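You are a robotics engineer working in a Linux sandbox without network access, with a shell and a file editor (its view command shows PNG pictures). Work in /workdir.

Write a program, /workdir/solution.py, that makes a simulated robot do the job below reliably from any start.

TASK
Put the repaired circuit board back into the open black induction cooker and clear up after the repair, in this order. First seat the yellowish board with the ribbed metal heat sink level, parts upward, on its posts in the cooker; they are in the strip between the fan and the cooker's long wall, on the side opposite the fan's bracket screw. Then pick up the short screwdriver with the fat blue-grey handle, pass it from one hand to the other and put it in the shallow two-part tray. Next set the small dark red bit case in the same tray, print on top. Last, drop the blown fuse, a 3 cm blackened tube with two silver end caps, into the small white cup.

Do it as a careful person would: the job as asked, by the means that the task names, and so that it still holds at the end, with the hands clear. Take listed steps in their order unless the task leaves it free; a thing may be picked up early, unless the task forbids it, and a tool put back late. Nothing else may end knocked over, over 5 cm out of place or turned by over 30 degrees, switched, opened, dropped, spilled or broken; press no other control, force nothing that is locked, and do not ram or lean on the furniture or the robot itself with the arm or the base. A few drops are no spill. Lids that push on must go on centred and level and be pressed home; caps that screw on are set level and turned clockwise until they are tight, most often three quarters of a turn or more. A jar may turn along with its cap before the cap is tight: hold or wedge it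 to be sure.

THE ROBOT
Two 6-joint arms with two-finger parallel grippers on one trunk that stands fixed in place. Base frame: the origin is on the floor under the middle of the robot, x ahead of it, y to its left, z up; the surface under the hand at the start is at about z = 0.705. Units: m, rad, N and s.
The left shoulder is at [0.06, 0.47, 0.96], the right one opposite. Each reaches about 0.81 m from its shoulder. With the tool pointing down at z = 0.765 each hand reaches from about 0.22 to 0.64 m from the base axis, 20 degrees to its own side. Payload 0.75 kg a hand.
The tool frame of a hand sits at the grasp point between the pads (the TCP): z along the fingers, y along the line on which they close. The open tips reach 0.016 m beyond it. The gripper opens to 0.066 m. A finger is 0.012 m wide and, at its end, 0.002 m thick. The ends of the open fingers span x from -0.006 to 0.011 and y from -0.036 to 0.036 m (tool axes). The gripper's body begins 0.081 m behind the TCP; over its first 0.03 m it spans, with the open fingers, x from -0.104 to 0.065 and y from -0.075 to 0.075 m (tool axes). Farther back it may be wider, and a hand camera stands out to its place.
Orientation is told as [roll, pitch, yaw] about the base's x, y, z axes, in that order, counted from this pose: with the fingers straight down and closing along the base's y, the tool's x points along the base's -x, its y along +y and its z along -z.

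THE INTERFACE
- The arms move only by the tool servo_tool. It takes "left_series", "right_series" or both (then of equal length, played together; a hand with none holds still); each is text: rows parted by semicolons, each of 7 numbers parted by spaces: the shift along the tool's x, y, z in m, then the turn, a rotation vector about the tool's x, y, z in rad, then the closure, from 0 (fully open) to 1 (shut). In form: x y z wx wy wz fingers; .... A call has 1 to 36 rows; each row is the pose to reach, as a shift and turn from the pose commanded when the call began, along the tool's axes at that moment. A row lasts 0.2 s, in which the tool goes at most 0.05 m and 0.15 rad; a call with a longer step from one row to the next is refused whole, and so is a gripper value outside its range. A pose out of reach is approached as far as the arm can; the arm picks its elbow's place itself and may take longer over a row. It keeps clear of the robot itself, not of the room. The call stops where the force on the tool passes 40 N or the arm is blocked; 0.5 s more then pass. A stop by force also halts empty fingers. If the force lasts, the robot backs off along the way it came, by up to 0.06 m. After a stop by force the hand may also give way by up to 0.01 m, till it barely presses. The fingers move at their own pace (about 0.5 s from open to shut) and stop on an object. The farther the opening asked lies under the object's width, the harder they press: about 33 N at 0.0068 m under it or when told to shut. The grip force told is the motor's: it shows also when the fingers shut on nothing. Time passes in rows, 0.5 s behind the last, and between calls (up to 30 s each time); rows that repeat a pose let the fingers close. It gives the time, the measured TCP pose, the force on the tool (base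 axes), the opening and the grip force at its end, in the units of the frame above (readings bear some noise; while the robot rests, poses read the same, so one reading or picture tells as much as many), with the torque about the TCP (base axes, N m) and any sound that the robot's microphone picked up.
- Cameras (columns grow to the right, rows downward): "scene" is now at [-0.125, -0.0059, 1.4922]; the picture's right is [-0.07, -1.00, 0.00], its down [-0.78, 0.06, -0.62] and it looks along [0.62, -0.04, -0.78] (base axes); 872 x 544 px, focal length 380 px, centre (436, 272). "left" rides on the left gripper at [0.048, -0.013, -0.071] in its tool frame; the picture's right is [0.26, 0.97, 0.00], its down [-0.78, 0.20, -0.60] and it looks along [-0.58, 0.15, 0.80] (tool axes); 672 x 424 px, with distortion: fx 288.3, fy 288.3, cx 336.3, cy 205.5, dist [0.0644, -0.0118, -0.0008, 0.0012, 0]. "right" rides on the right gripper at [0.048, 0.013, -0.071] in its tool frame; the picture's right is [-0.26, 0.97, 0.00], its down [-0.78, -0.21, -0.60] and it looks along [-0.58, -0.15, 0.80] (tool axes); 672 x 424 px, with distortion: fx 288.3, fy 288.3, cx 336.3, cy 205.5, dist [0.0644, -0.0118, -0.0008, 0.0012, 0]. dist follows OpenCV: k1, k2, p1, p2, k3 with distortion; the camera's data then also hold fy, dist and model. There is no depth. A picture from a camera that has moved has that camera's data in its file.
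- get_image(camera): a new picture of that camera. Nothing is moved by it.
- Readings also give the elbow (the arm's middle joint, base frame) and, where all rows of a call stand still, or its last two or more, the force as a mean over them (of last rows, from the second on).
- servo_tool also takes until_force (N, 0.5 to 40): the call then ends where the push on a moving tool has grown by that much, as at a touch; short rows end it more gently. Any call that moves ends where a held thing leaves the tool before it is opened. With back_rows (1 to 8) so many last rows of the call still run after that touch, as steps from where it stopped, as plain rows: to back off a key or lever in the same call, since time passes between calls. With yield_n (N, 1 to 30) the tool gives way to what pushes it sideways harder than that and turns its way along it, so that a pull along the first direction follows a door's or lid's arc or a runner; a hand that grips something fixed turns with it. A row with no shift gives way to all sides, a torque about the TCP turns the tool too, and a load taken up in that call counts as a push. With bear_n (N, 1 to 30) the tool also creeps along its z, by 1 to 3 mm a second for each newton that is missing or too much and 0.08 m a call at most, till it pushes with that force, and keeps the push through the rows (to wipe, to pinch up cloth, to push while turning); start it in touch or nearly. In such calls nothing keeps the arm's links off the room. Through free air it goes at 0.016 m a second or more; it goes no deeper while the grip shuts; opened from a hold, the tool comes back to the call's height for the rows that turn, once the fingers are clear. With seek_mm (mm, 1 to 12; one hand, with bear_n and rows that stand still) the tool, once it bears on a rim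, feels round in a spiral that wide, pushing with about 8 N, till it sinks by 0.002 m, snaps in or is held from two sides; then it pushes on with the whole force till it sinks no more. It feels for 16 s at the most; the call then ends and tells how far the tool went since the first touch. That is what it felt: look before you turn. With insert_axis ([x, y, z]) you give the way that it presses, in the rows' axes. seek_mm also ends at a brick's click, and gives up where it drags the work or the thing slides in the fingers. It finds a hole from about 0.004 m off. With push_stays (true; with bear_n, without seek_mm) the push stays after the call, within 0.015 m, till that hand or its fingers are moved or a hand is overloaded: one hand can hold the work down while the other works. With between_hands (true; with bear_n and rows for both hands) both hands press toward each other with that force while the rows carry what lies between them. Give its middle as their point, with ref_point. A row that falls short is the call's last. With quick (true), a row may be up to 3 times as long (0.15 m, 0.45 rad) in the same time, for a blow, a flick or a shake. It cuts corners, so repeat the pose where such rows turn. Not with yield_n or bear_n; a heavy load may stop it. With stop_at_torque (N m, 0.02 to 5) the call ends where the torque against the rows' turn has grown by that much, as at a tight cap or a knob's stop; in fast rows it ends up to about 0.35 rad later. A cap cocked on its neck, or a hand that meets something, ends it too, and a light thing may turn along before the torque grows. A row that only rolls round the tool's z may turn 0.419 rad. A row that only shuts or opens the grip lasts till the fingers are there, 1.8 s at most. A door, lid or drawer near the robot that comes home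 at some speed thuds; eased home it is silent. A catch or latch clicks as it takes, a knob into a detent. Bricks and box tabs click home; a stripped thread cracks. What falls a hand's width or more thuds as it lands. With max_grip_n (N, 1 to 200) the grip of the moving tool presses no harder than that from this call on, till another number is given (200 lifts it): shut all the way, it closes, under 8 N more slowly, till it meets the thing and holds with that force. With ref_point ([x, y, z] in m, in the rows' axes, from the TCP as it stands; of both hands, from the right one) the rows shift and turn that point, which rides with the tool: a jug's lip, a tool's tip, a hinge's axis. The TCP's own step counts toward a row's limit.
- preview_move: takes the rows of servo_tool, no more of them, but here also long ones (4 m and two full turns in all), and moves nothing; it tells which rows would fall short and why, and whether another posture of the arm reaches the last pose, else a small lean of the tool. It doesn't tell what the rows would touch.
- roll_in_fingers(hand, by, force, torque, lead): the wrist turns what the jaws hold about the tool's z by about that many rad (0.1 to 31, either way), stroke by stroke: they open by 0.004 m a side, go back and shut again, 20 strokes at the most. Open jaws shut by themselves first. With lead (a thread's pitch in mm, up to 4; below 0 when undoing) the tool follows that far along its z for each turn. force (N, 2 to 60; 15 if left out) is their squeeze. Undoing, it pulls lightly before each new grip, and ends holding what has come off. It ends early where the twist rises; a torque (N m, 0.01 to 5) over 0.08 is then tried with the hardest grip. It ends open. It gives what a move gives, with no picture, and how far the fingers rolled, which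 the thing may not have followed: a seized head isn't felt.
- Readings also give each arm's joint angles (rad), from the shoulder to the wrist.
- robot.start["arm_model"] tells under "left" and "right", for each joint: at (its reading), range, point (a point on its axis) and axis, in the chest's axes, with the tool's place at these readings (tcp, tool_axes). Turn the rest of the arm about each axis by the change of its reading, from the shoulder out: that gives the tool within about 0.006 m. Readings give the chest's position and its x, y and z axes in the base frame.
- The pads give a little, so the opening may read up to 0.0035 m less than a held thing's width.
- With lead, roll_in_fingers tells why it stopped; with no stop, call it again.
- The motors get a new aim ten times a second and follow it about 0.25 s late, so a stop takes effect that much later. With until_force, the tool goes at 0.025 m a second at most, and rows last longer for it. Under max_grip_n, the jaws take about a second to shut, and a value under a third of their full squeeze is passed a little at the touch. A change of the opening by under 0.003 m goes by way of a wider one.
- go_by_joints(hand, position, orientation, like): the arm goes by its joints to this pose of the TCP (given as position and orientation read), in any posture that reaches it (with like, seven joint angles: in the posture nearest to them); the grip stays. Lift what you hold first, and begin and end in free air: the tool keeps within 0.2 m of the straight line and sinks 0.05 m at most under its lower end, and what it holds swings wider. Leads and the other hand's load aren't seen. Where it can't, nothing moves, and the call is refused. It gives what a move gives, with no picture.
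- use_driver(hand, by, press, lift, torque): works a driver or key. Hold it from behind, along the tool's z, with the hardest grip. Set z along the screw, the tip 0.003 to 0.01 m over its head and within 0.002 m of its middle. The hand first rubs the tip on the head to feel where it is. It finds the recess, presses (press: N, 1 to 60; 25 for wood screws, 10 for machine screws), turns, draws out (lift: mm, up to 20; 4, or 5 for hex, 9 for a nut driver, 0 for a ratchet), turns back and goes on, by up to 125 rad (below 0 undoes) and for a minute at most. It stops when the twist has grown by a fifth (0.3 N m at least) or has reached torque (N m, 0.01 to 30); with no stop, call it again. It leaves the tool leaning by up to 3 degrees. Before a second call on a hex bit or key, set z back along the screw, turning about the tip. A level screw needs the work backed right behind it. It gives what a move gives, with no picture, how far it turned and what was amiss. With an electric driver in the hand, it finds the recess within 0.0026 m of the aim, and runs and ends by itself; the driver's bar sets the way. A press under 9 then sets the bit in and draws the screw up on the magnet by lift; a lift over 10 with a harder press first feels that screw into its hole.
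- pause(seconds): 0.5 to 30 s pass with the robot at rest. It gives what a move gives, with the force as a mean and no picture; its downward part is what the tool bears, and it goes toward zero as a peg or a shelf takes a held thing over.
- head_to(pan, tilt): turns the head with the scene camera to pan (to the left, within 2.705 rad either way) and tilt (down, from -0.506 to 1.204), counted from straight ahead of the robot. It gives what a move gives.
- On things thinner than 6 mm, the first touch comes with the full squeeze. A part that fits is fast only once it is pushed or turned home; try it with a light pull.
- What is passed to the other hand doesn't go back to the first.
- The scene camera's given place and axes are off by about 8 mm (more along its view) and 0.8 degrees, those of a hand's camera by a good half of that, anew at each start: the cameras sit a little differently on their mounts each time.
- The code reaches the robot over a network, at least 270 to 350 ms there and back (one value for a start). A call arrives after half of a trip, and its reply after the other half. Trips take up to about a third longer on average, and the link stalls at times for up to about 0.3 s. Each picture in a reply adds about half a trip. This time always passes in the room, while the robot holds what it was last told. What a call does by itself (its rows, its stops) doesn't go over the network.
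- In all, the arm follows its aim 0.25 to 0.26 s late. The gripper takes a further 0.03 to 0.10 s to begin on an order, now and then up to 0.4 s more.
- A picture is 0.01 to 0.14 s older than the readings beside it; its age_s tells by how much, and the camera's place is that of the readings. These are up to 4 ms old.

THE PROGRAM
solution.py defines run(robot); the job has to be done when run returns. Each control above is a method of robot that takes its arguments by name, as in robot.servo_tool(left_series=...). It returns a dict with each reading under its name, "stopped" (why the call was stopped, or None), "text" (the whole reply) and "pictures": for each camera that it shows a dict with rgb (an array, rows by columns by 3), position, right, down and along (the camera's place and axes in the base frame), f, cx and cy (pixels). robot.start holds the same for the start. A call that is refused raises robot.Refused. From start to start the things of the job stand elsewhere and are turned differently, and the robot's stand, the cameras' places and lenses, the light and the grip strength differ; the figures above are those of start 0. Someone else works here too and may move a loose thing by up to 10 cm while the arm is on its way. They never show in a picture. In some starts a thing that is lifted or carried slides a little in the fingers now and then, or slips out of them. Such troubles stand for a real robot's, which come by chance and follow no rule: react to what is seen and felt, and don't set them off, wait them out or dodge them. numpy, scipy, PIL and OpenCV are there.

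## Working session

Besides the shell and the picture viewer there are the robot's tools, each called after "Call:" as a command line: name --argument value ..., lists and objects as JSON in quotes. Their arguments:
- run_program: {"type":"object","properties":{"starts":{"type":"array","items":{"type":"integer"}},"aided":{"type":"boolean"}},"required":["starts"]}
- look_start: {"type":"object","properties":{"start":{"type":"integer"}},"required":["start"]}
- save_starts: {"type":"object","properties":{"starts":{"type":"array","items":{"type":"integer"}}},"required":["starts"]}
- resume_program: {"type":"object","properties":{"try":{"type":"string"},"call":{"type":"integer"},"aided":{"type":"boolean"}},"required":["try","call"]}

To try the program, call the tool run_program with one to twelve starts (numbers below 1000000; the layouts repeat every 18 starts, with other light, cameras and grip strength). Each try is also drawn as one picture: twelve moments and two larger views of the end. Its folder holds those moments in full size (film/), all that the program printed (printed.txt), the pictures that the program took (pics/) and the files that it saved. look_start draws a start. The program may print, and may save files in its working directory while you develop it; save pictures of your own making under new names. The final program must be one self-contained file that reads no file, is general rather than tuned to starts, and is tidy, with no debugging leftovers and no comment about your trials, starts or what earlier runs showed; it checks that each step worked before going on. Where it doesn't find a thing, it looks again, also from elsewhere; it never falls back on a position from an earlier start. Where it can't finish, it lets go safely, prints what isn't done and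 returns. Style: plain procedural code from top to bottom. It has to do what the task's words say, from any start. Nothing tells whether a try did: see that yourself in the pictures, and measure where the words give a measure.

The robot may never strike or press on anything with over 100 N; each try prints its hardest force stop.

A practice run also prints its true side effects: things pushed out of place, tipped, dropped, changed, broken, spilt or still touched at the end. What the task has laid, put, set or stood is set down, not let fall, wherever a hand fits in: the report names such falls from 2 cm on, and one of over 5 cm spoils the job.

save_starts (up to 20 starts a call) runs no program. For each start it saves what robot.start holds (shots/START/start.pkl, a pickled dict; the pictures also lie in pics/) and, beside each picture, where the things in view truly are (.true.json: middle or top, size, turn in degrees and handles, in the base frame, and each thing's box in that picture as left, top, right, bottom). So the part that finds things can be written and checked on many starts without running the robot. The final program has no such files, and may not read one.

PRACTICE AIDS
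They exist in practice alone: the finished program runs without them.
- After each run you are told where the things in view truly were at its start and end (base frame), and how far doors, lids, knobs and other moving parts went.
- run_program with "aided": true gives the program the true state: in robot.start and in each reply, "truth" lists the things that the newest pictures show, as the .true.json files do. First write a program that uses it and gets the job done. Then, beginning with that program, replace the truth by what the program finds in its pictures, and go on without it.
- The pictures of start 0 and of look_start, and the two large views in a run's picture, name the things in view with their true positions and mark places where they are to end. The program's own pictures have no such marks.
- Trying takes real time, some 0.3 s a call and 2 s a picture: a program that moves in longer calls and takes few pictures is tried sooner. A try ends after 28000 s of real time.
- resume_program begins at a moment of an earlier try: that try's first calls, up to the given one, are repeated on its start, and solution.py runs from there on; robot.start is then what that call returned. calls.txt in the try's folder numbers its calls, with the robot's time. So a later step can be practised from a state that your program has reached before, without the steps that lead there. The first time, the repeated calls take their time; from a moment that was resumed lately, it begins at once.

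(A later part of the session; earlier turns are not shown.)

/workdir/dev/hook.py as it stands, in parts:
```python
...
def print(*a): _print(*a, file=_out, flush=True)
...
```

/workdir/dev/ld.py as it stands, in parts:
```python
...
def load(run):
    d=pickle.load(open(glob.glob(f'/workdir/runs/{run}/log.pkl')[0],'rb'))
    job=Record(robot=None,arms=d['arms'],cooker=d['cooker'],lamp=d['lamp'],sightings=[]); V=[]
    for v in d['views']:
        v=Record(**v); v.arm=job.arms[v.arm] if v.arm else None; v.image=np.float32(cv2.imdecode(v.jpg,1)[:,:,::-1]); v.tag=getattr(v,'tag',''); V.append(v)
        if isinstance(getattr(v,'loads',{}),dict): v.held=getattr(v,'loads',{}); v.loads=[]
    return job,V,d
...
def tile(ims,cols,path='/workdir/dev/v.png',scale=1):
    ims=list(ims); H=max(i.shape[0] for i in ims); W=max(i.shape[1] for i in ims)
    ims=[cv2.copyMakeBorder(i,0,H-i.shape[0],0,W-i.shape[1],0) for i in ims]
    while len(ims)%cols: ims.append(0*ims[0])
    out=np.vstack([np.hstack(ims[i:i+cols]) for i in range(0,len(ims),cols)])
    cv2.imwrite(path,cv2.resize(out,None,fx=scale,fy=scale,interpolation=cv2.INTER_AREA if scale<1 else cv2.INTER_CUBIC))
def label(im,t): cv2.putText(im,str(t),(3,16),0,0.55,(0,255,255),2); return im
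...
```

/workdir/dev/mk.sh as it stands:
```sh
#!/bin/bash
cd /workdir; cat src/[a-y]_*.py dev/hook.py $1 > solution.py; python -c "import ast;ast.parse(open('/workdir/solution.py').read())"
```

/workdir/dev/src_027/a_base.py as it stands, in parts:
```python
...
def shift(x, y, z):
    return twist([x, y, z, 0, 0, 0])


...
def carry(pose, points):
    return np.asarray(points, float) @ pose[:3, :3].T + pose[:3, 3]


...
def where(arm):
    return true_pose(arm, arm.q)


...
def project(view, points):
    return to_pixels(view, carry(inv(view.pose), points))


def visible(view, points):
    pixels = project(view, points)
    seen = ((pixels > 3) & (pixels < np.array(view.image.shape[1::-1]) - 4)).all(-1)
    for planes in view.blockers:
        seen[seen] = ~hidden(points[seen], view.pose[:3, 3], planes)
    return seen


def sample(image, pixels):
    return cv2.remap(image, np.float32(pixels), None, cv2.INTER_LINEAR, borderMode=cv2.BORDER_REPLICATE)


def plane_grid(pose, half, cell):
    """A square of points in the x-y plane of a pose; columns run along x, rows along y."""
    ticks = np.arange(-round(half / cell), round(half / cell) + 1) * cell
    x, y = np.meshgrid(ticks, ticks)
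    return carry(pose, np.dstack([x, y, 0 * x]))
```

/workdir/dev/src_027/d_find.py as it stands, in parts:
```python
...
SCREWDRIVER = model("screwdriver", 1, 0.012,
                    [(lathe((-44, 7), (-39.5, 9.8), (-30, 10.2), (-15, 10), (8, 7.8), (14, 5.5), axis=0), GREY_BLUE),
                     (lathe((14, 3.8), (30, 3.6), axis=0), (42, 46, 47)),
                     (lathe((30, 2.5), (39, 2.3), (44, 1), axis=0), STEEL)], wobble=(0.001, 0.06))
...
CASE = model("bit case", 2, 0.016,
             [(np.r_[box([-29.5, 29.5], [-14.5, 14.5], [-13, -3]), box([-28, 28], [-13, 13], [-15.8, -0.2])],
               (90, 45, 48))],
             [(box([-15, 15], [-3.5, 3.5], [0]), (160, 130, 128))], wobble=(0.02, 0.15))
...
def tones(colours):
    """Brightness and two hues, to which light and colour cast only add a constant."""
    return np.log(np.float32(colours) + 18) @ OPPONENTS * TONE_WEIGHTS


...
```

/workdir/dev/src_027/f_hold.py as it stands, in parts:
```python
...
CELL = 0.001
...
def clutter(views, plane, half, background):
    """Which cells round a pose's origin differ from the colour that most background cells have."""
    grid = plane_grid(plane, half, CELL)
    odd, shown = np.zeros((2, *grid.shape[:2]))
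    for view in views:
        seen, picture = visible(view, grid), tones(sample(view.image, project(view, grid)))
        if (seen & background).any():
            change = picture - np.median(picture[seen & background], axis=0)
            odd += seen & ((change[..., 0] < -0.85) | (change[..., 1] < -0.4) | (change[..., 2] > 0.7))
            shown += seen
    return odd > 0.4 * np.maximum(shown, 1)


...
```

View /workdir/dev/v.png

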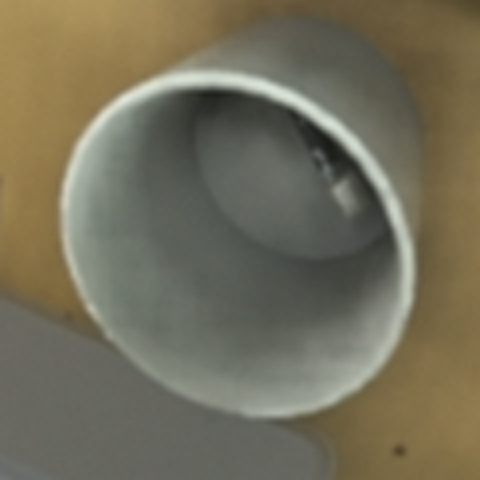

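Call:
run_program --starts '[356]' --aided true

```text
start 356: the program ran to its end; ended at 558 s after 191 calls; force stops 0; side effects: none; picture: runs/029_start356/film.png
truly, at the start (base frame, m): cooker circuit board middle [0.446, -0.029, 0.756], turned -116.0 degrees; stubby screwdriver middle [0.372, 0.218, 0.717], turned -90.0 degrees; sorting tray middle [0.48, -0.205, 0.716], turned 87.0 degrees; dark red bit case middle [0.318, -0.2, 0.713], turned -21.0 degrees; blackened fuse middle [0.38, 0.139, 0.716], turned -90.0 degrees; parts washing cup middle [0.591, 0.16, 0.73], turned 85.0 degrees; lamp shade middle [0.605, -0.242, 1.047], turned to -0.0 degrees (shut -25.0, open 25.0); fan bracket screw middle [0.317, 0.023, 0.729], turned -88.0 degrees; induction cooker base middle [0.398, 0.084, 0.725], turned -88.0 degrees; cooker fan rotor middle [0.381, 0.016, 0.718], turned to -0.0 degrees (shut 0.0, open 360.0); red-tipped tester probe middle [0.338, -0.123, 0.716], turned 3.0 degrees; black-tipped tester probe middle [0.336, -0.11, 0.716], turned 3.0 degrees; flat steel bar middle [0.312, -0.122, 0.708], turned -178.0 degrees; digital multimeter dial middle [0.453, 0.317, 0.743], turned to -0.0 degrees (shut 0.0, open 135.0); red meter probe middle [0.319, 0.305, 0.71], turned 176.0 degrees; black meter probe middle [0.324, 0.313, 0.71], turned 174.0 degrees
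truly, at the end (base frame, m): cooker circuit board middle [0.492, 0.017, 0.728], turned -90.0 degrees; cooker's board posts top [0.491, 0.015, 0.715], turned -88.0 degrees; stubby screwdriver middle [0.473, -0.196, 0.717], turned -179.0 degrees; sorting tray middle [0.473, -0.207, 0.716], turned 87.0 degrees; dark red bit case middle [0.49, -0.162, 0.716], turned -173.0 degrees; blackened fuse middle [0.591, 0.149, 0.712], turned 1.0 degrees; parts washing cup middle [0.591, 0.16, 0.73], turned 85.0 degrees; cooker mains cord middle [0.292, 0.37, 0.752]; stiff wire offcut middle [0.316, 0.375, 0.755], turned -5.0 degrees; stiff wire offcut middle [0.329, 0.379, 0.757], turned 53.0 degrees; stiff wire offcut middle [0.307, 0.398, 0.753], turned -9.0 degrees; stiff wire offcut middle [0.311, 0.393, 0.747], turned 128.0 degrees; turntable motor middle [0.326, 0.415, 0.757], turned -81.0 degrees; relay middle [0.312, 0.365, 0.74], turned -103.0 degrees; bridge rectifier middle [0.281, 0.389, 0.734], turned -119.0 degrees; fan motor middle [0.289, -0.32, 0.726], turned -70.0 degrees
truly, parts that move: lamp shade turns from -25 (shut) to 25 (open) degrees: -0 at the start, -0 to -0 on the way, -0 at the end; cooker fan rotor turns from 0 (shut) to 360 (open) degrees: -0 at the start, -0 to -0 on the way, 0 at the end; digital multimeter dial turns from 0 (shut) to 135 (open) degrees: -0 at the start, -0 to -0 on the way, -0 at the end; torch switch slides from 0 (shut) to 5 (open) mm: 0 at the start, 0 to 0 on the way, 0 at the end; small fan rotor turns from 0 (shut) to 360 (open) degrees: 0 at the start, 0 to 0 on the way, 0 at the end; clamp meter jaw lever turns from 0 (shut) to 24 (open) degrees: -0 at the start, -0 to -0 on the way, -0 at the end; clamp meter dial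 turns from 0 (shut) to 120 (open) degrees: 0 at the start, 0 to 0 on the way, 0 at the end
```

```bash
cd /workdir; cp dev/solution_027.py solution.py; grep -E 'place|MOVED|confirm|==' runs/029_start356/dev.txt | cut -c1-150; cat dev/ld.py; ls dev/t*.py; grep -l tray_room dev/*.py
```

```text
== get_bearings v0 t0 real 0s cpu 2
== seat_board v15 t82 real 180s cpu 33
 confirm board v17 0.64 [-0.1 -0.0 0.2 -0 t0] -> [0.1 0.6 0.2 -0 t0] 
== stow_screwdriver v24 t199 real 417s cpu 72
 place screwdriver -23 -2 -5 yaw -70 roll 0.30 pitch 0.00 lean 0.00
 confirm screwdriver v28 0.46 [0.1 0.1 -1.6 1 t3] -> [1.8 1.2 -1.6 -1 t3] 
 place screwdriver -23 -2 -5 yaw -70 roll 0.30 pitch 0.00 lean 0.00
 confirm tray v29 0.43 [-1.8 0.0 -1.4 -0 t0] -> [-1.4 -0.4 -1.4 -0 t0] 
  MOVED sorting tray v29-30 [-0.001  0.004  0.   ] yaw 0 tilt 0
== stow_case v32 t366 real 763s cpu 139
 place bit case -43 10 -3 yaw -80 roll 0.00 pitch 0.00 lean 0.24
 confirm bit case v36 0.80 [-1.8 0.8 0.7 0 t0] -> [-0.9 0.1 0.7 0 t0] 
 place bit case -43 10 -3 yaw -80 roll 0.00 pitch 0.00 lean 0.24
 confirm tray v37 0.62 [-1.3 0.3 -1.3 -0 t0] -> [-0.9 1.0 -1.3 -0 t0] 
  MOVED stubby screwdriver v37-38 [-0.009 -0.014  0.   ] yaw -14 tilt 90
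  MOVED sorting tray v37-38 [-0.006 -0.006  0.   ] yaw 0 tilt 0
== bin_fuse v40 t470 real 960s cpu 179
 confirm fuse v44 0.66 [0.8 0.1 -0.4 -2 t17] -> [0.4 0.1 -0.4 -2 t17] 
 confirm cup v45 0.48 [-0.1 -0.9 -0.3 0 t0] -> [-0.2 -0.9 -0.3 -0 t0] 
== clear_hands v48 t552 real 1115s cpu 204
import glob,pickle,sys,os,time
exec(''.join(open(f).read() for f in sorted(glob.glob('/workdir/src/[a-y]_*.py'))))
np.set_printoptions(precision=2,suppress=True,linewidth=200)
def load(run):
    d=pickle.load(open(glob.glob(f'/workdir/runs/{run}/log.pkl')[0],'rb'))
    job=Record(robot=None,arms=d['arms'],cooker=d['cooker'],lamp=d['lamp'],sightings=[]); V=[]
    for v in d['views']:
        v=Record(**v); v.arm=job.arms[v.arm] if v.arm else None; v.image=np.float32(cv2.imdecode(v.jpg,1)[:,:,::-1]); v.tag=getattr(v,'tag',''); V.append(v)
        if isinstance(getattr(v,'loads',{}),dict): v.held=getattr(v,'loads',{}); v.loads=[]
    return job,V,d
def reaim(job,v):
    v.hands=[(job.arms[h],q,o) for h,(q,o) in v.state.items()]
    aim_view(v)
def bgr(v,g=1): return np.ascontiguousarray(np.uint8(255*(np.clip(v.image if hasattr(v,'image') else v,0,255)/255)**g)[:,:,::-1])
def tile(ims,cols,path='/workdir/dev/v.png',scale=1):
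    ims=list(ims); H=max(i.shape[0] for i in ims); W=max(i.shape[1] for i in ims)
    ims=[cv2.copyMakeBorder(i,0,H-i.shape[0],0,W-i.shape[1],0) for i in ims]
    while len(ims)%cols: ims.append(0*ims[0])
    out=np.vstack([np.hstack(ims[i:i+cols]) for i in range(0,len(ims),cols)])
    cv2.imwrite(path,cv2.resize(out,None,fx=scale,fy=scale,interpolation=cv2.INTER_AREA if scale<1 else cv2.INTER_CUBIC))
def label(im,t): cv2.putText(im,str(t),(3,16),0,0.55,(0,255,255),2); return im
def loadcal(name):
    d=pickle.load(open(f'/workdir/dev/cal_{name}.pkl','rb'))
    job=Record(robot=None,arms=d['arms'],cooker=d['cooker'],lamp=d['lamp'],sightings=[]); V=[]
    for v in d['views']:
        v=Record(**v); v.arm=job.arms[v.arm] if v.arm else None; v.image=np.float32(cv2.imdecode(v.jpg,1)[:,:,::-1]); v.tag=getattr(v,'tag',''); v.loads=[]; reaim(job,v); V.append(v)
    return job,V,d
def rect(v,pose,hx,hy,cell,g=0.7,grid=0.01):
    xs=np.arange(-hx,hx,cell); ys=np.arange(hy,-hy,-cell); x,y=np.meshgrid(xs,ys)
    im=bgr(cv2.remap(v.image,np.float32(project(v,carry(pose,np.dstack([x,y,0*x])))),None,cv2.INTER_CUBIC),g)
    if grid:
        for a in np.arange(-20,21)*grid:
            if abs(a)<hx: cv2.putText(im,'%d'%round(a*1e3),(int((a+hx)/cell)-8,im.shape[0]-3),0,0.35,(0,255,255))
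            for b in np.arange(-20,21)*grid:
                if abs(a)<hx and abs(b)<hy: cv2.drawMarker(im,(int(round((a+hx)/cell)),int(round((hy-b)/cell))),(0,255,0),cv2.MARKER_CROSS,3)
    return im
def tpose(job,d,n,dz=0):
    t=d['truth'][n]; return job.cooker@inv(d['true'])@shift(*t['centre'])@turn(z=np.radians(t['yaw']))@shift(0,0,dz)
dev/t1.py
dev/t10.py
dev/t2.py
dev/t20.py
dev/t21.py
dev/t3.py
dev/t4.py
dev/t5.py
dev/t6.py
dev/t7.py
dev/t8.py
dev/t9.py
dev/tab.py
dev/tools.py
dev/tour_solution.py
dev/e8.py
dev/ff.py
dev/full.py
dev/p1.py
dev/r1.py
dev/r4.py
dev/r5.py
dev/r8.py
dev/solution_025.py
dev/solution_027.py
dev/t1.py
dev/t6.py
```

```bash
cd /workdir; cat > dev/u1.py <<'E'
exec(open('/workdir/dev/ld.py').read())
job,V,d=load('029_start356')
ims=[]
for n in d['notes']:
    if n[0]!='place': continue
    _,name,room,p,g,nv=n
    im=np.zeros((*room[0].shape,3),np.uint8); im[room[0]>0]=200; im[room[1]<0]=(0,0,255)
    th={t.name:t for t in (SCREWDRIVER,CASE)}[name]
    for q in carry(p,th.points):
        c=np.round(q[:2]/CELL).astype(int)+len(im)//2; im[c[1],c[0]]=(0,200,0)
    ims.append(label(cv2.resize(im,None,fx=2,fy=2,interpolation=0),name+str(nv)))
tray=d['last']['tray']
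for k in (24,25,34,35):
    ims.append(label(cv2.resize(np.uint8(sample(V[k].image,project(V[k],plane_grid(tray@shift(0,0,-0.003),0.11,CELL))))[:,:,::-1].copy(),None,fx=2,fy=2),k))
tile(ims,4)
E
timeout 200 python dev/u1.py; cat dev/t6.py | head -50
```

```text
exec(open('/workdir/dev/ld.py').read())
ims=[]
for run in sys.argv[1:]:
    job,V,d=load(run); job.last_seen={}; job.seated=True; arm=job.arms['right']
    fits=[n for n in d['notes'] if n[0]=='fit' and n[1]=='tray' and len(n[2])==2 and n[5][0][0]>0.4]
    for n,thing in zip((fits[0],fits[-1]),(SCREWDRIVER,CASE)):
        tray=job.last_seen['tray']=n[5][0][1]; job.views=[V[i] for i in n[2]]
        find=lambda *a: tray
        survey_tray(job,arm); walls,others=job.tray_room; t=time.time()
        p,g=tray_place(job,arm,thing,[grip_at(-0.023, 0.009, 0.15 * k) for k in range(4)] if thing is SCREWDRIVER else CASE_GRIPS[:6])
        grid=plane_grid(tray@shift(0,0,-0.003),0.11,CELL/2)
        im=np.uint8(np.mean([bgr(sample(v.image,project(v,grid))) for v in job.views],0))
        m=cv2.resize(np.uint8(others<0),im.shape[1::-1],interpolation=0); cs,_=cv2.findContours(m,cv2.RETR_LIST,1); cv2.drawContours(im,cs,-1,(255,0,255),1)
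        px=lambda q:np.int32(q[:,:2]/CELL*2+220)
        cv2.polylines(im,[cv2.convexHull(px(carry(p,thing.points)))],True,(0,255,0),1)
        for q in px(carry(p@g,finger_points(np.ptp(thing.points[:,1])+0.004)[[0,1,2,3,44,45,46,47]])): cv2.circle(im,tuple(map(int,q)),2,(255,0,0),-1)
        ims.append(label(im[100:340,55:385].copy(),run[9:]+' t%.2f l%.0f'%(tilt_of(p@g@DOWN),lamp_gap(job,raised(tray@p@g,0.04))*1e3)))
tile(ims,4)
```

View /workdir/dev/v.png

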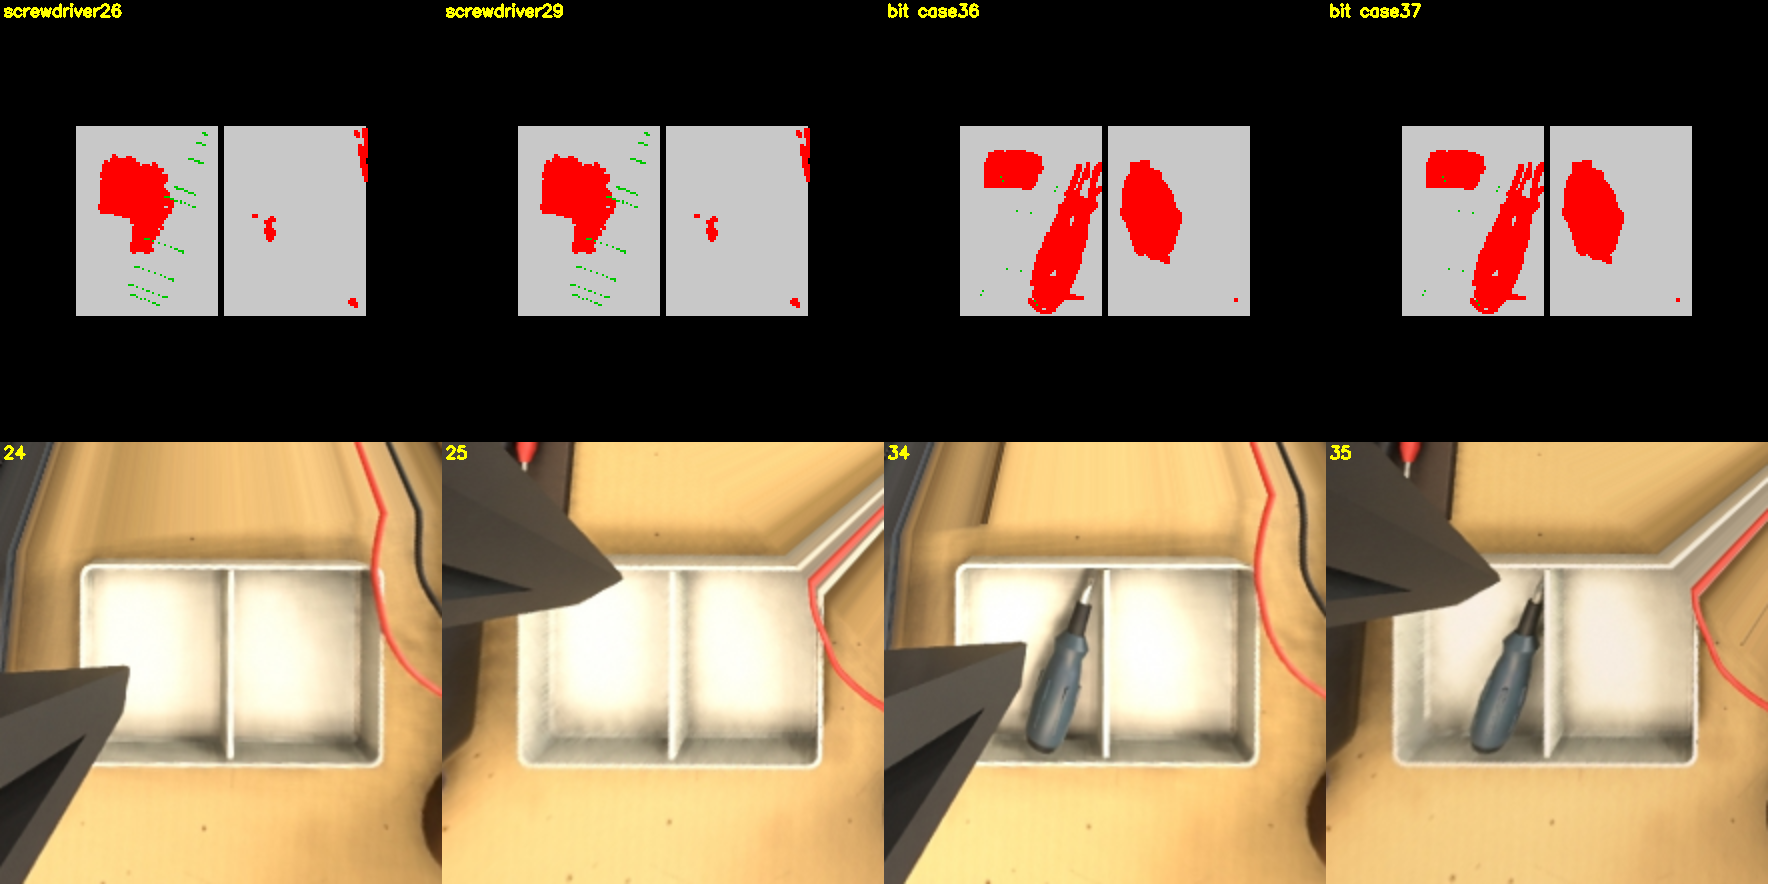

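```bash
cd /workdir; grep -n -A8 'def tones' src/d_find.py; grep -n 'clutter(' src/*.py; ls runs/*/log.pkl | wc -l; cat > dev/u2.py <<'E'
exec(open('/workdir/dev/ld.py').read())
def clutter2(views, plane, half, background):
    grid = plane_grid(plane, half, CELL)
    odd, shown = np.zeros((2, *grid.shape[:2]))
    for view in views:
        seen, picture = visible(view, grid), tones(sample(view.image, project(view, grid)))
        if (seen & background).any():
            brighter, yellower, redder = np.moveaxis(picture - np.median(picture[seen & background], axis=0), 2, 0)
            odd += seen & ((brighter < -0.85) | (brighter < -0.1) & (yellower < -0.4) | (redder > 0.7))
            shown += seen
    return odd > 0.4 * np.maximum(shown, 1)
x, y, _ = np.moveaxis(abs(plane_grid(np.eye(4), 0.11, CELL)), 2, 0)
inside = (0.0015 < x) & (x < 0.0725) & (y < 0.0475)
out=[]
for f in sorted(glob.glob('/workdir/runs/01[3-9]_*/log.pkl')+glob.glob('/workdir/runs/02*/log.pkl')):
    run=f.split('/')[3]
    try:
        job,V,d=load(run)
        fits=[n for n in d['notes'] if n[0]=='fit' and n[1]=='tray' and len(n[2])==2 and n[5][0][0]>0.4]
        for k,n in enumerate((fits[0],fits[-1])):
            tray=n[5][0][1]; views=[V[i] for i in n[2]]
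            for v,p in zip(views,n[6]): v.pose=p
            M=[cv2.morphologyEx(np.uint8(c(views,tray@shift(0,0,-0.003),0.11,inside)&inside),cv2.MORPH_OPEN,np.ones((2,2)))>0 for c in (clutter,clutter2)]
            im=np.uint8(sample(views[0].image,project(views[0],plane_grid(tray@shift(0,0,-0.003),0.11,CELL))))[:,:,::-1].copy()
            out.append((run,k,M,im))
    except Exception as e: print(run,repr(e))
pickle.dump(out,open('/workdir/dev/u2.pkl','wb'))
for run,k,M,im in out:
    if (M[0]!=M[1]).sum()>25: print(run,k,M[0].sum(),M[1].sum())
print(len(out))
E
timeout 560 python dev/u2.py
```

```text
70:def tones(colours):
71-    """Brightness and two hues, to which light and colour cast only add a constant."""
72-    return np.log(np.float32(colours) + 18) @ OPPONENTS * TONE_WEIGHTS
73-
74-
75-def palette(thing, ground):
76-    """The colours of the ground and of the thing's parts; bare steel mirrors a pale ground."""
77-    return np.array([ground] + [ground if (each, ground) == (STEEL, PALE) else each for each in thing.colours])
78-
src/f_hold.py:144:def clutter(views, plane, half, background):
src/f_hold.py:173:    taken = clutter(job.views, tray @ shift(0, 0, -0.003), 0.11, inside) & inside
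84
017_start194 1 2645 2600
022_start238 1 1336 1285
029_start356 0 1509 118
029_start356 1 2885 1321
124
```

```bash
cd /workdir; cat > dev/u3.py <<'E'
exec(open('/workdir/dev/ld.py').read())
out=pickle.load(open('/workdir/dev/u2.pkl','rb'))
for k in (0,1):
    print(k,sorted(int(M[1].sum()) for r,kk,M,im in out if kk==k))
sel=sorted([o for o in out if o[1]==0],key=lambda o:-o[2][1].sum())[:16]+sorted([o for o in out if o[1]==1],key=lambda o:-o[2][1].sum())[:12]+sorted([o for o in out if o[1]==1],key=lambda o:o[2][1].sum())[:2]+[o for o in out if '356' in o[0]]
ims=[]
for run,k,M,im in sel:
    im=cv2.resize(im,None,fx=2,fy=2); m=cv2.resize(np.uint8(M[1]),None,fx=2,fy=2,interpolation=0); cs,_=cv2.findContours(m,cv2.RETR_LIST,1); cv2.drawContours(im,cs,-1,(255,0,255),1)
    ims.append(label(im[105:335,60:380].copy(),run[:3]+run[9:]+' %d'%M[1].sum()))
tile(ims,8,scale=0.72)
E
timeout 100 python dev/u3.py
```

```text
0 [0, 10, 10, 41, 44, 45, 78, 84, 87, 101, 113, 116, 117, 118, 118, 120, 122, 126, 127, 136, 143, 155, 157, 162, 162, 162, 173, 176, 181, 183, 189, 202, 262, 296, 310, 310, 354, 386, 408, 422, 432, 458, 496, 507, 522, 535, 545, 550, 571, 580, 598, 615, 624, 624, 626, 642, 649, 675, 691, 725, 749, 888]
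1 [165, 483, 655, 980, 1019, 1031, 1048, 1212, 1222, 1285, 1286, 1303, 1314, 1321, 1407, 1448, 1459, 1468, 1481, 1482, 1494, 1497, 1500, 1528, 1529, 1531, 1531, 1546, 1559, 1571, 1575, 1578, 1591, 1604, 1605, 1623, 1636, 1647, 1657, 1668, 1668, 1668, 1681, 1682, 1694, 1703, 1710, 1724, 1755, 1769, 1769, 1774, 1776, 1791, 1796, 1808, 1819, 1823, 1845, 1888, 2126, 2600]
```

View /workdir/dev/v.png

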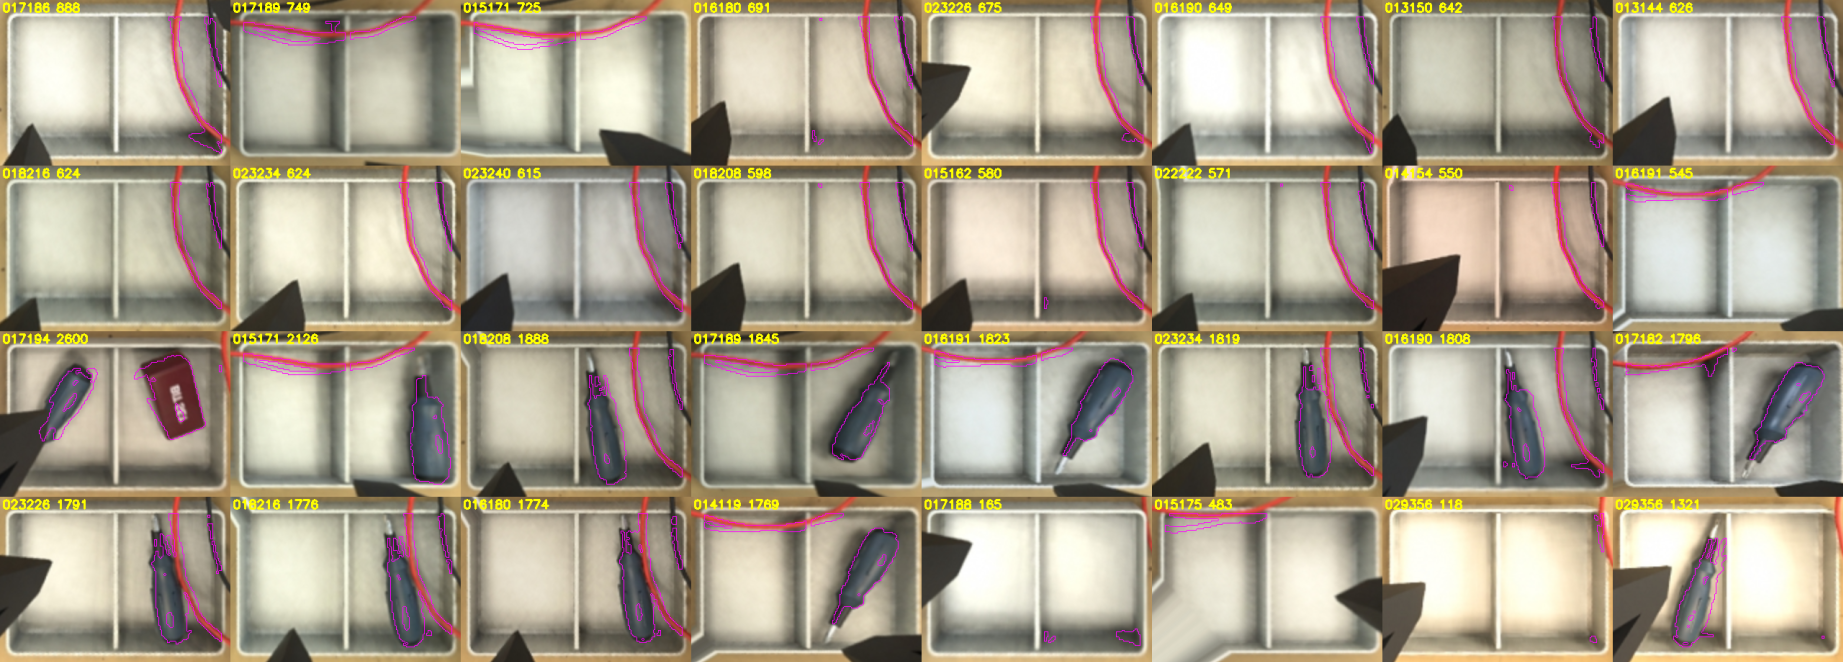

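```bash
cd /workdir; python - <<'E'
p='src/f_hold.py'; s=open(p).read()
old='''    """Which cells round a pose's origin differ from the colour that most background cells have."""
'''
new='''    """Which cells round a pose's origin are far darker than most background cells, or darker and of another hue."""
'''
assert s.count(old)==1; s=s.replace(old,new)
old='''            change = picture - np.median(picture[seen & background], axis=0)
            odd += seen & ((change[..., 0] < -0.85) | (change[..., 1] < -0.4) | (change[..., 2] > 0.7))
'''
new='''            lighter, warmer, redder = np.moveaxis(picture - np.median(picture[seen & background], axis=0), 2, 0)
            odd += seen & (lighter < np.where((warmer < -0.4) | (redder > 0.7), -0.1, -0.85))
'''
assert s.count(old)==1; s=s.replace(old,new)
open(p,'w').write(s)
E
grep -n -A2 '^OPPONENTS\|^TONE_WEIGHTS' src/d_find.py; timeout 560 python dev/u2.py
```

```text
64:OPPONENTS = np.float32([[0.6, 1.5, 0.8], [0.6, 0, -1.6], [0.6, -1.5, 0.8]])
65:TONE_WEIGHTS = np.float32([0.5, 1.6, 2.5])
66-# How much an offset in brightness, or in a hue, counts against a match.
67-TONE_OFFSETS = [0.03, 0.25, 0.1]
014_start119 1 1727 1769
014_start146 1 1620 1647
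015_start171 1 2091 2126
016_start191 1 1792 1823
017_start181 1 1501 1531
017_start189 1 1689 1845
124
```

```bash
cd /workdir; dev/mk.sh dev/full.py
```

```text
(no output)
```

Call:
run_program --starts '[356]' --aided true

```text
start 356: the program ran to its end; ended at 521 s after 191 calls; force stops 0; side effects: none; picture: runs/030_start356/film.png
truly, at the start (base frame, m): cooker circuit board middle [0.446, -0.029, 0.756], turned -116.0 degrees; stubby screwdriver middle [0.372, 0.218, 0.717], turned -90.0 degrees; sorting tray middle [0.48, -0.205, 0.716], turned 87.0 degrees; dark red bit case middle [0.318, -0.2, 0.713], turned -21.0 degrees; blackened fuse middle [0.38, 0.139, 0.716], turned -90.0 degrees; parts washing cup middle [0.591, 0.16, 0.73], turned 85.0 degrees; lamp shade middle [0.605, -0.242, 1.047], turned to -0.0 degrees (shut -25.0, open 25.0); fan bracket screw middle [0.317, 0.023, 0.729], turned -88.0 degrees; induction cooker base middle [0.398, 0.084, 0.725], turned -88.0 degrees; cooker fan rotor middle [0.381, 0.016, 0.718], turned to -0.0 degrees (shut 0.0, open 360.0); red-tipped tester probe middle [0.338, -0.123, 0.716], turned 3.0 degrees; black-tipped tester probe middle [0.336, -0.11, 0.716], turned 3.0 degrees; flat steel bar middle [0.312, -0.122, 0.708], turned -178.0 degrees; digital multimeter dial middle [0.453, 0.317, 0.743], turned to -0.0 degrees (shut 0.0, open 135.0); red meter probe middle [0.319, 0.305, 0.71], turned 176.0 degrees; black meter probe middle [0.324, 0.313, 0.71], turned 174.0 degrees
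truly, at the end (base frame, m): cooker circuit board middle [0.491, 0.015, 0.728], turned -88.0 degrees; cooker's board posts top [0.491, 0.015, 0.715], turned -88.0 degrees; stubby screwdriver middle [0.481, -0.233, 0.717], turned 27.0 degrees; sorting tray middle [0.478, -0.203, 0.716], turned 87.0 degrees; dark red bit case middle [0.482, -0.165, 0.716], turned -3.0 degrees; blackened fuse middle [0.591, 0.166, 0.712], turned -3.0 degrees; parts washing cup middle [0.591, 0.16, 0.73], turned 85.0 degrees; cooker mains cord middle [0.292, 0.37, 0.752]; stiff wire offcut middle [0.316, 0.375, 0.755], turned -5.0 degrees; stiff wire offcut middle [0.329, 0.379, 0.757], turned 53.0 degrees; stiff wire offcut middle [0.307, 0.398, 0.753], turned -9.0 degrees; stiff wire offcut middle [0.311, 0.393, 0.747], turned 128.0 degrees; turntable motor middle [0.326, 0.415, 0.757], turned -81.0 degrees; relay middle [0.312, 0.365, 0.74], turned -103.0 degrees; bridge rectifier middle [0.281, 0.389, 0.734], turned -119.0 degrees; fan motor middle [0.289, -0.32, 0.726], turned -70.0 degrees
truly, parts that move: lamp shade turns from -25 (shut) to 25 (open) degrees: -0 at the start, -0 to -0 on the way, -0 at the end; cooker fan rotor turns from 0 (shut) to 360 (open) degrees: -0 at the start, -0 to -0 on the way, 0 at the end; digital multimeter dial turns from 0 (shut) to 135 (open) degrees: -0 at the start, -0 to -0 on the way, -0 at the end; torch switch slides from 0 (shut) to 5 (open) mm: 0 at the start, 0 to 0 on the way, 0 at the end; small fan rotor turns from 0 (shut) to 360 (open) degrees: 0 at the start, 0 to 0 on the way, 0 at the end; clamp meter jaw lever turns from 0 (shut) to 24 (open) degrees: -0 at the start, -0 to -0 on the way, -0 at the end; clamp meter dial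 turns from 0 (shut) to 120 (open) degrees: 0 at the start, 0 to 0 on the way, 0 at the end
```

```bash
cd /workdir; cat src/[a-y]_*.py > solution.py; python dev/names.py solution.py; cp solution.py dev/solution_031.py; mkdir -p dev/src_031; cp src/*.py dev/src_031/; diff dev/solution_027.py solution.py; grep -n -i 'open(\|pickle\|truth\|DEV\|import ' solution.py; cat src/a_base.py
```

```text
unused: ['_']
long lines: []
1156c1156
<     """Which cells round a pose's origin differ from the colour that most background cells have."""
---
>     """Which cells round a pose's origin are far darker than most background cells, or darker and of another hue."""
1162,1163c1162,1163
<             change = picture - np.median(picture[seen & background], axis=0)
<             odd += seen & ((change[..., 0] < -0.85) | (change[..., 1] < -0.4) | (change[..., 2] > 0.7))
---
>             lighter, warmer, redder = np.moveaxis(picture - np.median(picture[seen & background], axis=0), 2, 0)
>             odd += seen & (lighter < np.where((warmer < -0.4) | (redder > 0.7), -0.1, -0.85))
7:from contextlib import suppress
8:from itertools import groupby, product
9:from types import SimpleNamespace as Record
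11:import cv2
12:import numpy as np
13:from numpy.linalg import inv, norm
14:from scipy.optimize import least_squares
15:from scipy.spatial import ConvexHull
16:from scipy.spatial.transform import Rotation
"""Seat the circuit board in the cooker, then put away screwdriver, bit case and fuse.

The arms' readings are some degrees off, so each arm first calibrates itself on the
cooker's brass screw bosses. Things are found by matching simple solid models to the
pictures. Poses are 4 x 4 matrices in the base frame; units are m, rad and N.
"""
from contextlib import suppress
from itertools import groupby, product
from types import SimpleNamespace as Record

import cv2
import numpy as np
from numpy.linalg import inv, norm
from scipy.optimize import least_squares
from scipy.spatial import ConvexHull
from scipy.spatial.transform import Rotation


class Trouble(Exception):
    """A step cannot be carried on as planned."""


class Setback(Trouble):
    """A thing has been moved, missed or lost; its step is taken up again."""


class OutOfReach(Setback):
    """No pose of the arm serves the purpose."""


# ---------------------------------------------------------------- geometry

def twist(six):
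    """Pose from a shift and a rotation vector."""
    pose = np.eye(4)
    pose[:3, 3] = six[:3]
    pose[:3, :3] = cv2.Rodrigues(np.array(six[3:], float))[0]
    return pose


def shift(x, y, z):
    return twist([x, y, z, 0, 0, 0])


def turn(x=0.0, y=0.0, z=0.0):
    return twist([0, 0, 0, x, y, z])


def step_to(start, end):
    """Shift and rotation vector from one pose to another, in the axes of the first."""
    change = inv(start) @ end
    return np.r_[change[:3, 3], Rotation.from_matrix(change[:3, :3]).as_rotvec()]


def carry(pose, points):
    return np.asarray(points, float) @ pose[:3, :3].T + pose[:3, 3]


def placed(pose, position):
    """The same axes at another position."""
    return shift(*(position - pose[:3, 3])) @ pose


def raised(pose, height):
    return shift(0, 0, height) @ pose


def heading(direction):
    return np.arctan2(direction[1], direction[0])


def tilt_of(pose):
    return np.arccos(np.clip(pose[2, 2], -1, 1))


def angle_between(one, two):
    return np.arctan2(norm(np.cross(one, two)), one @ two)


def box(xs, ys, zs):
    """Corners of a box or rectangle, given in mm."""
    return np.array(list(product(xs, ys, zs)), float) / 1000


def solid(corners, margin):
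    """Bounding planes of a convex body, grown by a margin."""
    planes = np.unique(ConvexHull(corners).equations.round(6), axis=0)
    return planes - [0, 0, 0, margin]


def block_gap(frame, blocks, points):
    """How far points are from blocks (x from, x to, y from, y to, top; mm in a frame). Negative inside."""
    x, y, z = np.moveaxis(carry(inv(frame), points), -1, 0)[..., None]
    x_from, x_to, y_from, y_to, top = np.transpose(blocks) / 1000
    beyond = np.stack([np.maximum(x_from - x, x - x_to), np.maximum(y_from - y, y - y_to), z - top])
    return (norm(np.maximum(beyond, 0), axis=0) + np.minimum(beyond.max(0), 0)).min(-1)


def hidden(points, eye, planes):
    """Which points lie in or behind a convex body, as seen from the eye."""
    at_point = points @ planes[:, :3].T + planes[:, 3]
    rise = planes[:, :3] @ eye + planes[:, 3] - at_point
    crossing = -at_point / np.where(rise == 0, 1e-12, rise)
    enter = np.where(rise < 0, crossing, 0).max(-1)
    leave = np.where(rise >= 0, crossing, 1).min(-1)
    return np.maximum(enter, 0) < np.minimum(leave, 1)


# ---------------------------------------------------------------- the arms

TABLE_HEIGHT, BOSS_HEIGHT = 0.705, 0.735
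SIDES = {"left": 1, "right": -1}
DOWN = turn(y=np.pi)
FULL_OPENING = 0.066
TIP = 0.016
UPPER_ARM, FOREARM, HAND = np.array([0.06, 0, 0.3]), 0.3, 0.2
JOINT_LOW = np.array([-3.0, -1.7, 0.62, -2.9, 0.2, -2.9])
JOINT_HIGH = np.array([3.0, 1.21, 2.9, 2.9, 2.1, 2.9])
# Friction lets each joint rest this far to either side of its mean sag.
JOINT_PLAY = np.array([2.5, 17, 7, 2.5, 4, 2]) / 1000
JOINT_SAG = np.array([0, 8, -2, -3, 2, 3]) / 1000
# Likely size of an arm's errors: joint zeros, camera shift and turn, shoulder place.
ARM_ERROR = np.r_[15, 15, 15, 50, 50, 25, [4] * 3, [9] * 3, [8] * 3] / 1000
FINGER = [np.r_[box([-4.5, 7.5], [0.5, 2.5], [16]), box([-19, 22], [1, 19], [-40])],
          box([-26, 26], [1, 26], [-39, -66])]
GRIPPER_BODY = box([-104, 65], [-75, 75], [-66, -150])


def tool_pose(arm, q):
    """Where the tool of a faultless arm is at these joint angles."""
    elbow = shift(*arm.shoulder) @ turn(z=q[0]) @ turn(y=q[1]) @ shift(*UPPER_ARM)
    wrist = elbow @ turn(y=q[2]) @ shift(0, 0, FOREARM) @ turn(z=q[3]) @ turn(y=q[4])
    return wrist @ twist([0, 0, HAND, 0, 0, q[5]])


def joint_angles(arm, pose):
    """The inverse of tool_pose; the elbow comes out straight where the pose is too far."""
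    wrist = pose[:3, 3] - HAND * pose[:3, 2] - arm.shoulder
    span, upper = norm(wrist), norm(UPPER_ARM)
    crank = np.arctan2(UPPER_ARM[0], UPPER_ARM[2])
    at_shoulder = np.arccos(np.clip((span**2 + upper**2 - FOREARM**2) / (2 * span * upper), -1, 1))
    at_elbow = np.arccos(np.clip((span**2 - upper**2 - FOREARM**2) / (2 * upper * FOREARM), -1, 1))
    q = [heading(wrist), np.arccos(wrist[2] / span) - at_shoulder - crank, at_elbow + crank]
    rest = inv(turn(z=q[0]) @ turn(y=q[1] + q[2])) @ pose
    return np.r_[q, heading(rest[:3, 2]), tilt_of(rest), np.arctan2(rest[2, 1], -rest[2, 0])]


def true_pose(arm, q, error=None):
    """Where the tool really is when the joints read q."""
    error = arm.error if error is None else error
    return shift(*error[12:]) @ tool_pose(arm, q + error[:6])


def joints_for(arm, pose):
    """What the joints read when the tool really is at this pose."""
    return joint_angles(arm, shift(*-arm.error[12:]) @ pose) - arm.error[:6]


def where(arm):
    return true_pose(arm, arm.q)


def read_pose(reading, hand):
    roll, pitch, yaw = reading[hand + "_orientation"]
    return shift(*reading[hand + "_position"]) @ turn(z=yaw) @ turn(y=pitch) @ turn(x=roll) @ DOWN


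def camera_pose(picture):
    pose = shift(*picture["position"])
    pose[:3, :3] = np.transpose([picture["right"], picture["down"], picture["along"]])
    return pose


def take_reading(job, reading):
    for hand, arm in job.arms.items():
        arm.q = joint_angles(arm, read_pose(reading, hand))
        arm.opening = reading[hand + "_opening"]
        if reading["stopped"]:
            arm.command = read_pose(reading, hand)


def set_up(robot):
    """The record of all that is known; cooker and lamp have rough places until they are found."""
    job = Record(robot=robot, arms={}, cooker=shift(0.45, 0.05, BOSS_HEIGHT), lamp=np.array([2.0, 0, 2.0]),
                 last_seen={}, scores={}, doubts=[], tried=[], fallen=None, seated=False, passed=False)
    for hand, side in SIDES.items():
        pose = read_pose(robot.start, hand)
        job.arms[hand] = Record(
            name=hand, side=side, shoulder=np.array([0.06, 0.47 * side, 0.96]),
            mount=inv(pose) @ camera_pose(robot.start["pictures"][hand]),
            error=np.zeros(len(ARM_ERROR)), command=pose, sag=JOINT_SAG.copy(), closure=0.0, load=None)
    take_reading(job, robot.start)
    return job


def other(job, arm):
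    return job.arms["right" if arm.name == "left" else "left"]


# ---------------------------------------------------------------- moving

def check_loads(job):
    for arm in job.arms.values():
        if arm.load and arm.opening < arm.load.least_opening:
            thing, (x, y, z) = arm.load.thing, (where(arm) @ arm.load.pose)[:3, 3]
            job.last_seen[thing.name] = shift(x, y, thing.level)
            job.fallen, arm.load = thing if z > TABLE_HEIGHT + 0.045 else None, None
            raise Setback(f"the {thing.name} slipped out of the {arm.name} hand")


def send(job, arm, poses, **options):
    """Command the poses one after another. Returns why the arm stopped, or None."""
    rows = []
    for start, end in zip([arm.command] + poses, poses):
        step = step_to(start, end)
        parts = int(max(norm(step[:3]) / 0.045, norm(step[3:]) / 0.14)) + 1
        rows += [start @ twist(step * (k + 1) / parts) for k in range(parts)]
    for first in range(0, len(rows), 36):
        batch = rows[first:first + 36]
        text = ";".join(" ".join(f"{v:.5f}" for v in [*step_to(arm.command, row), arm.closure])
                        for row in batch)
        reading = job.robot.servo_tool(**{arm.name + "_series": text}, **options)
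        arm.command = batch[-1]
        take_reading(job, reading)
        check_loads(job)
        if reading["stopped"]:
            return reading["stopped"]
    return None


def follow(job, arm, path, free=True):
    """Lead the joints along a path, each command running ahead by the joint's friction."""
    start, poses = arm.q, []
    last, command = start, joint_angles(arm, arm.command)
    for q in path:
        way = np.sign(q - last) * (abs(q - last) > 0.0012)
        command = np.where(way == 0, command, q - arm.sag + way * JOINT_PLAY)
        last = np.where(way == 0, last, q)
        poses.append(tool_pose(arm, command))
    stopped = send(job, arm, poses)
    if free and not stopped:
        lag = arm.q - command
        slid = (arm.q - start) * way > 0.004
        sag = np.where(slid, lag + way * JOINT_PLAY, np.clip(arm.sag, lag - JOINT_PLAY, lag + JOINT_PLAY))
        arm.sag = np.clip(arm.sag + 0.6 * (sag - arm.sag), JOINT_SAG - 0.025, JOINT_SAG + 0.025)
    return stopped


def path_to(arm, goal, pace):
    """Joint angles for each row of a straight move; pace is the tool's way in one row."""
    start = where(arm)
    step = step_to(start, goal)
    rows = int(max(norm(step[:3]), abs(joints_for(arm, goal) - arm.q).max() / 5) / pace) + 1
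    return [joints_for(arm, start @ twist(step * (k + 1) / rows)) for k in range(rows)]


def arrived(arm, goal, within):
    miss = step_to(where(arm), goal)
    return norm(miss[:3]) < within and norm(miss[3:]) < 0.008 + 4 * within


def move(job, arm, goal, within=0.006, pace=0.022):
    """Bring the tool straight to the goal, and correct until it is close enough."""
    stops = 0
    for _ in range(6):
        stops += bool(follow(job, arm, path_to(arm, goal, pace)))
        if stops > 2:
            raise Setback(f"the {arm.name} arm was stopped on its way")
        if arrived(arm, goal, within):
            return


def set_fingers(job, arm, opening, force=200):
    arm.closure = float(np.clip(1 - opening / FULL_OPENING, 0, 1))
    send(job, arm, [arm.command] * 5, max_grip_n=force)


def touch_down(job, arm, goal):
    """A short slow move that may end in touch, and so is not corrected."""
    follow(job, arm, path_to(arm, goal, 0.003), free=False)


# ---------------------------------------------------------------- pictures

def hand_solids(pose, opening, with_body):
    parts = [(part + [0, opening / 2, 0]) * [1, side, 1] for part in FINGER for side in (1, -1)]
    return [solid(carry(pose, part), 0.002) for part in parts + [GRIPPER_BODY] * with_body]


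def take_view(job, arm=None, of_load=False):
    """A picture from a hand's camera, or from the scene camera, of what is held or else past it."""
    name = arm.name if arm else "scene"
    picture = job.robot.get_image(camera=name)["pictures"][name]
    view = Record(arm=arm, image=np.float32(picture["rgb"]), pose=camera_pose(picture),
                  focal=np.array([picture["f"], picture.get("fy", picture["f"])]),
                  centre=np.array([picture["cx"], picture["cy"]]),
                  distortion=picture.get("dist", np.zeros(5)),
                  hands=[(each, each.q, each.opening) for each in job.arms.values()],
                  loads=[solid(carry(where(each) @ each.load.pose, each.load.thing.points), 0.003)
                         for each in job.arms.values() if each.load and not of_load])
    if arm:
        view.q = joint_angles(arm, view.pose @ inv(arm.mount))
    aim_view(view)
    return view


def eye_pose(arm, q, error=None):
    error = arm.error if error is None else error
    return true_pose(arm, q, error) @ twist(error[6:12]) @ arm.mount


def aim_view(view):
    """Give a view its calibrated pose and the hands that stand in its way."""
    if view.arm:
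        view.pose = eye_pose(view.arm, view.q)
    view.blockers = view.loads + [part for arm, q, opening in view.hands
                                  for part in hand_solids(true_pose(arm, q), opening, arm is not view.arm)]


def to_pixels(view, local):
    """Pixels of points given in the camera's axes."""
    k1, k2, p1, p2 = view.distortion[:4]
    flat = np.clip(local[..., :2] / np.maximum(local[..., 2:], 1e-4), -1.7, 1.7)
    x, y = flat[..., 0], flat[..., 1]
    r = x * x + y * y
    radial = 1 + k1 * r + k2 * r * r
    bent = np.stack([x * radial + 2 * p1 * x * y + p2 * (r + 2 * x * x),
                     y * radial + 2 * p2 * x * y + p1 * (r + 2 * y * y)], -1)
    return bent * view.focal + view.centre


def project(view, points):
    return to_pixels(view, carry(inv(view.pose), points))


def visible(view, points):
    pixels = project(view, points)
    seen = ((pixels > 3) & (pixels < np.array(view.image.shape[1::-1]) - 4)).all(-1)
    for planes in view.blockers:
        seen[seen] = ~hidden(points[seen], view.pose[:3, 3], planes)
    return seen


def sample(image, pixels):
    return cv2.remap(image, np.float32(pixels), None, cv2.INTER_LINEAR, borderMode=cv2.BORDER_REPLICATE)


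def plane_grid(pose, half, cell):
    """A square of points in the x-y plane of a pose; columns run along x, rows along y."""
    ticks = np.arange(-round(half / cell), round(half / cell) + 1) * cell
    x, y = np.meshgrid(ticks, ticks)
    return carry(pose, np.dstack([x, y, 0 * x]))
```

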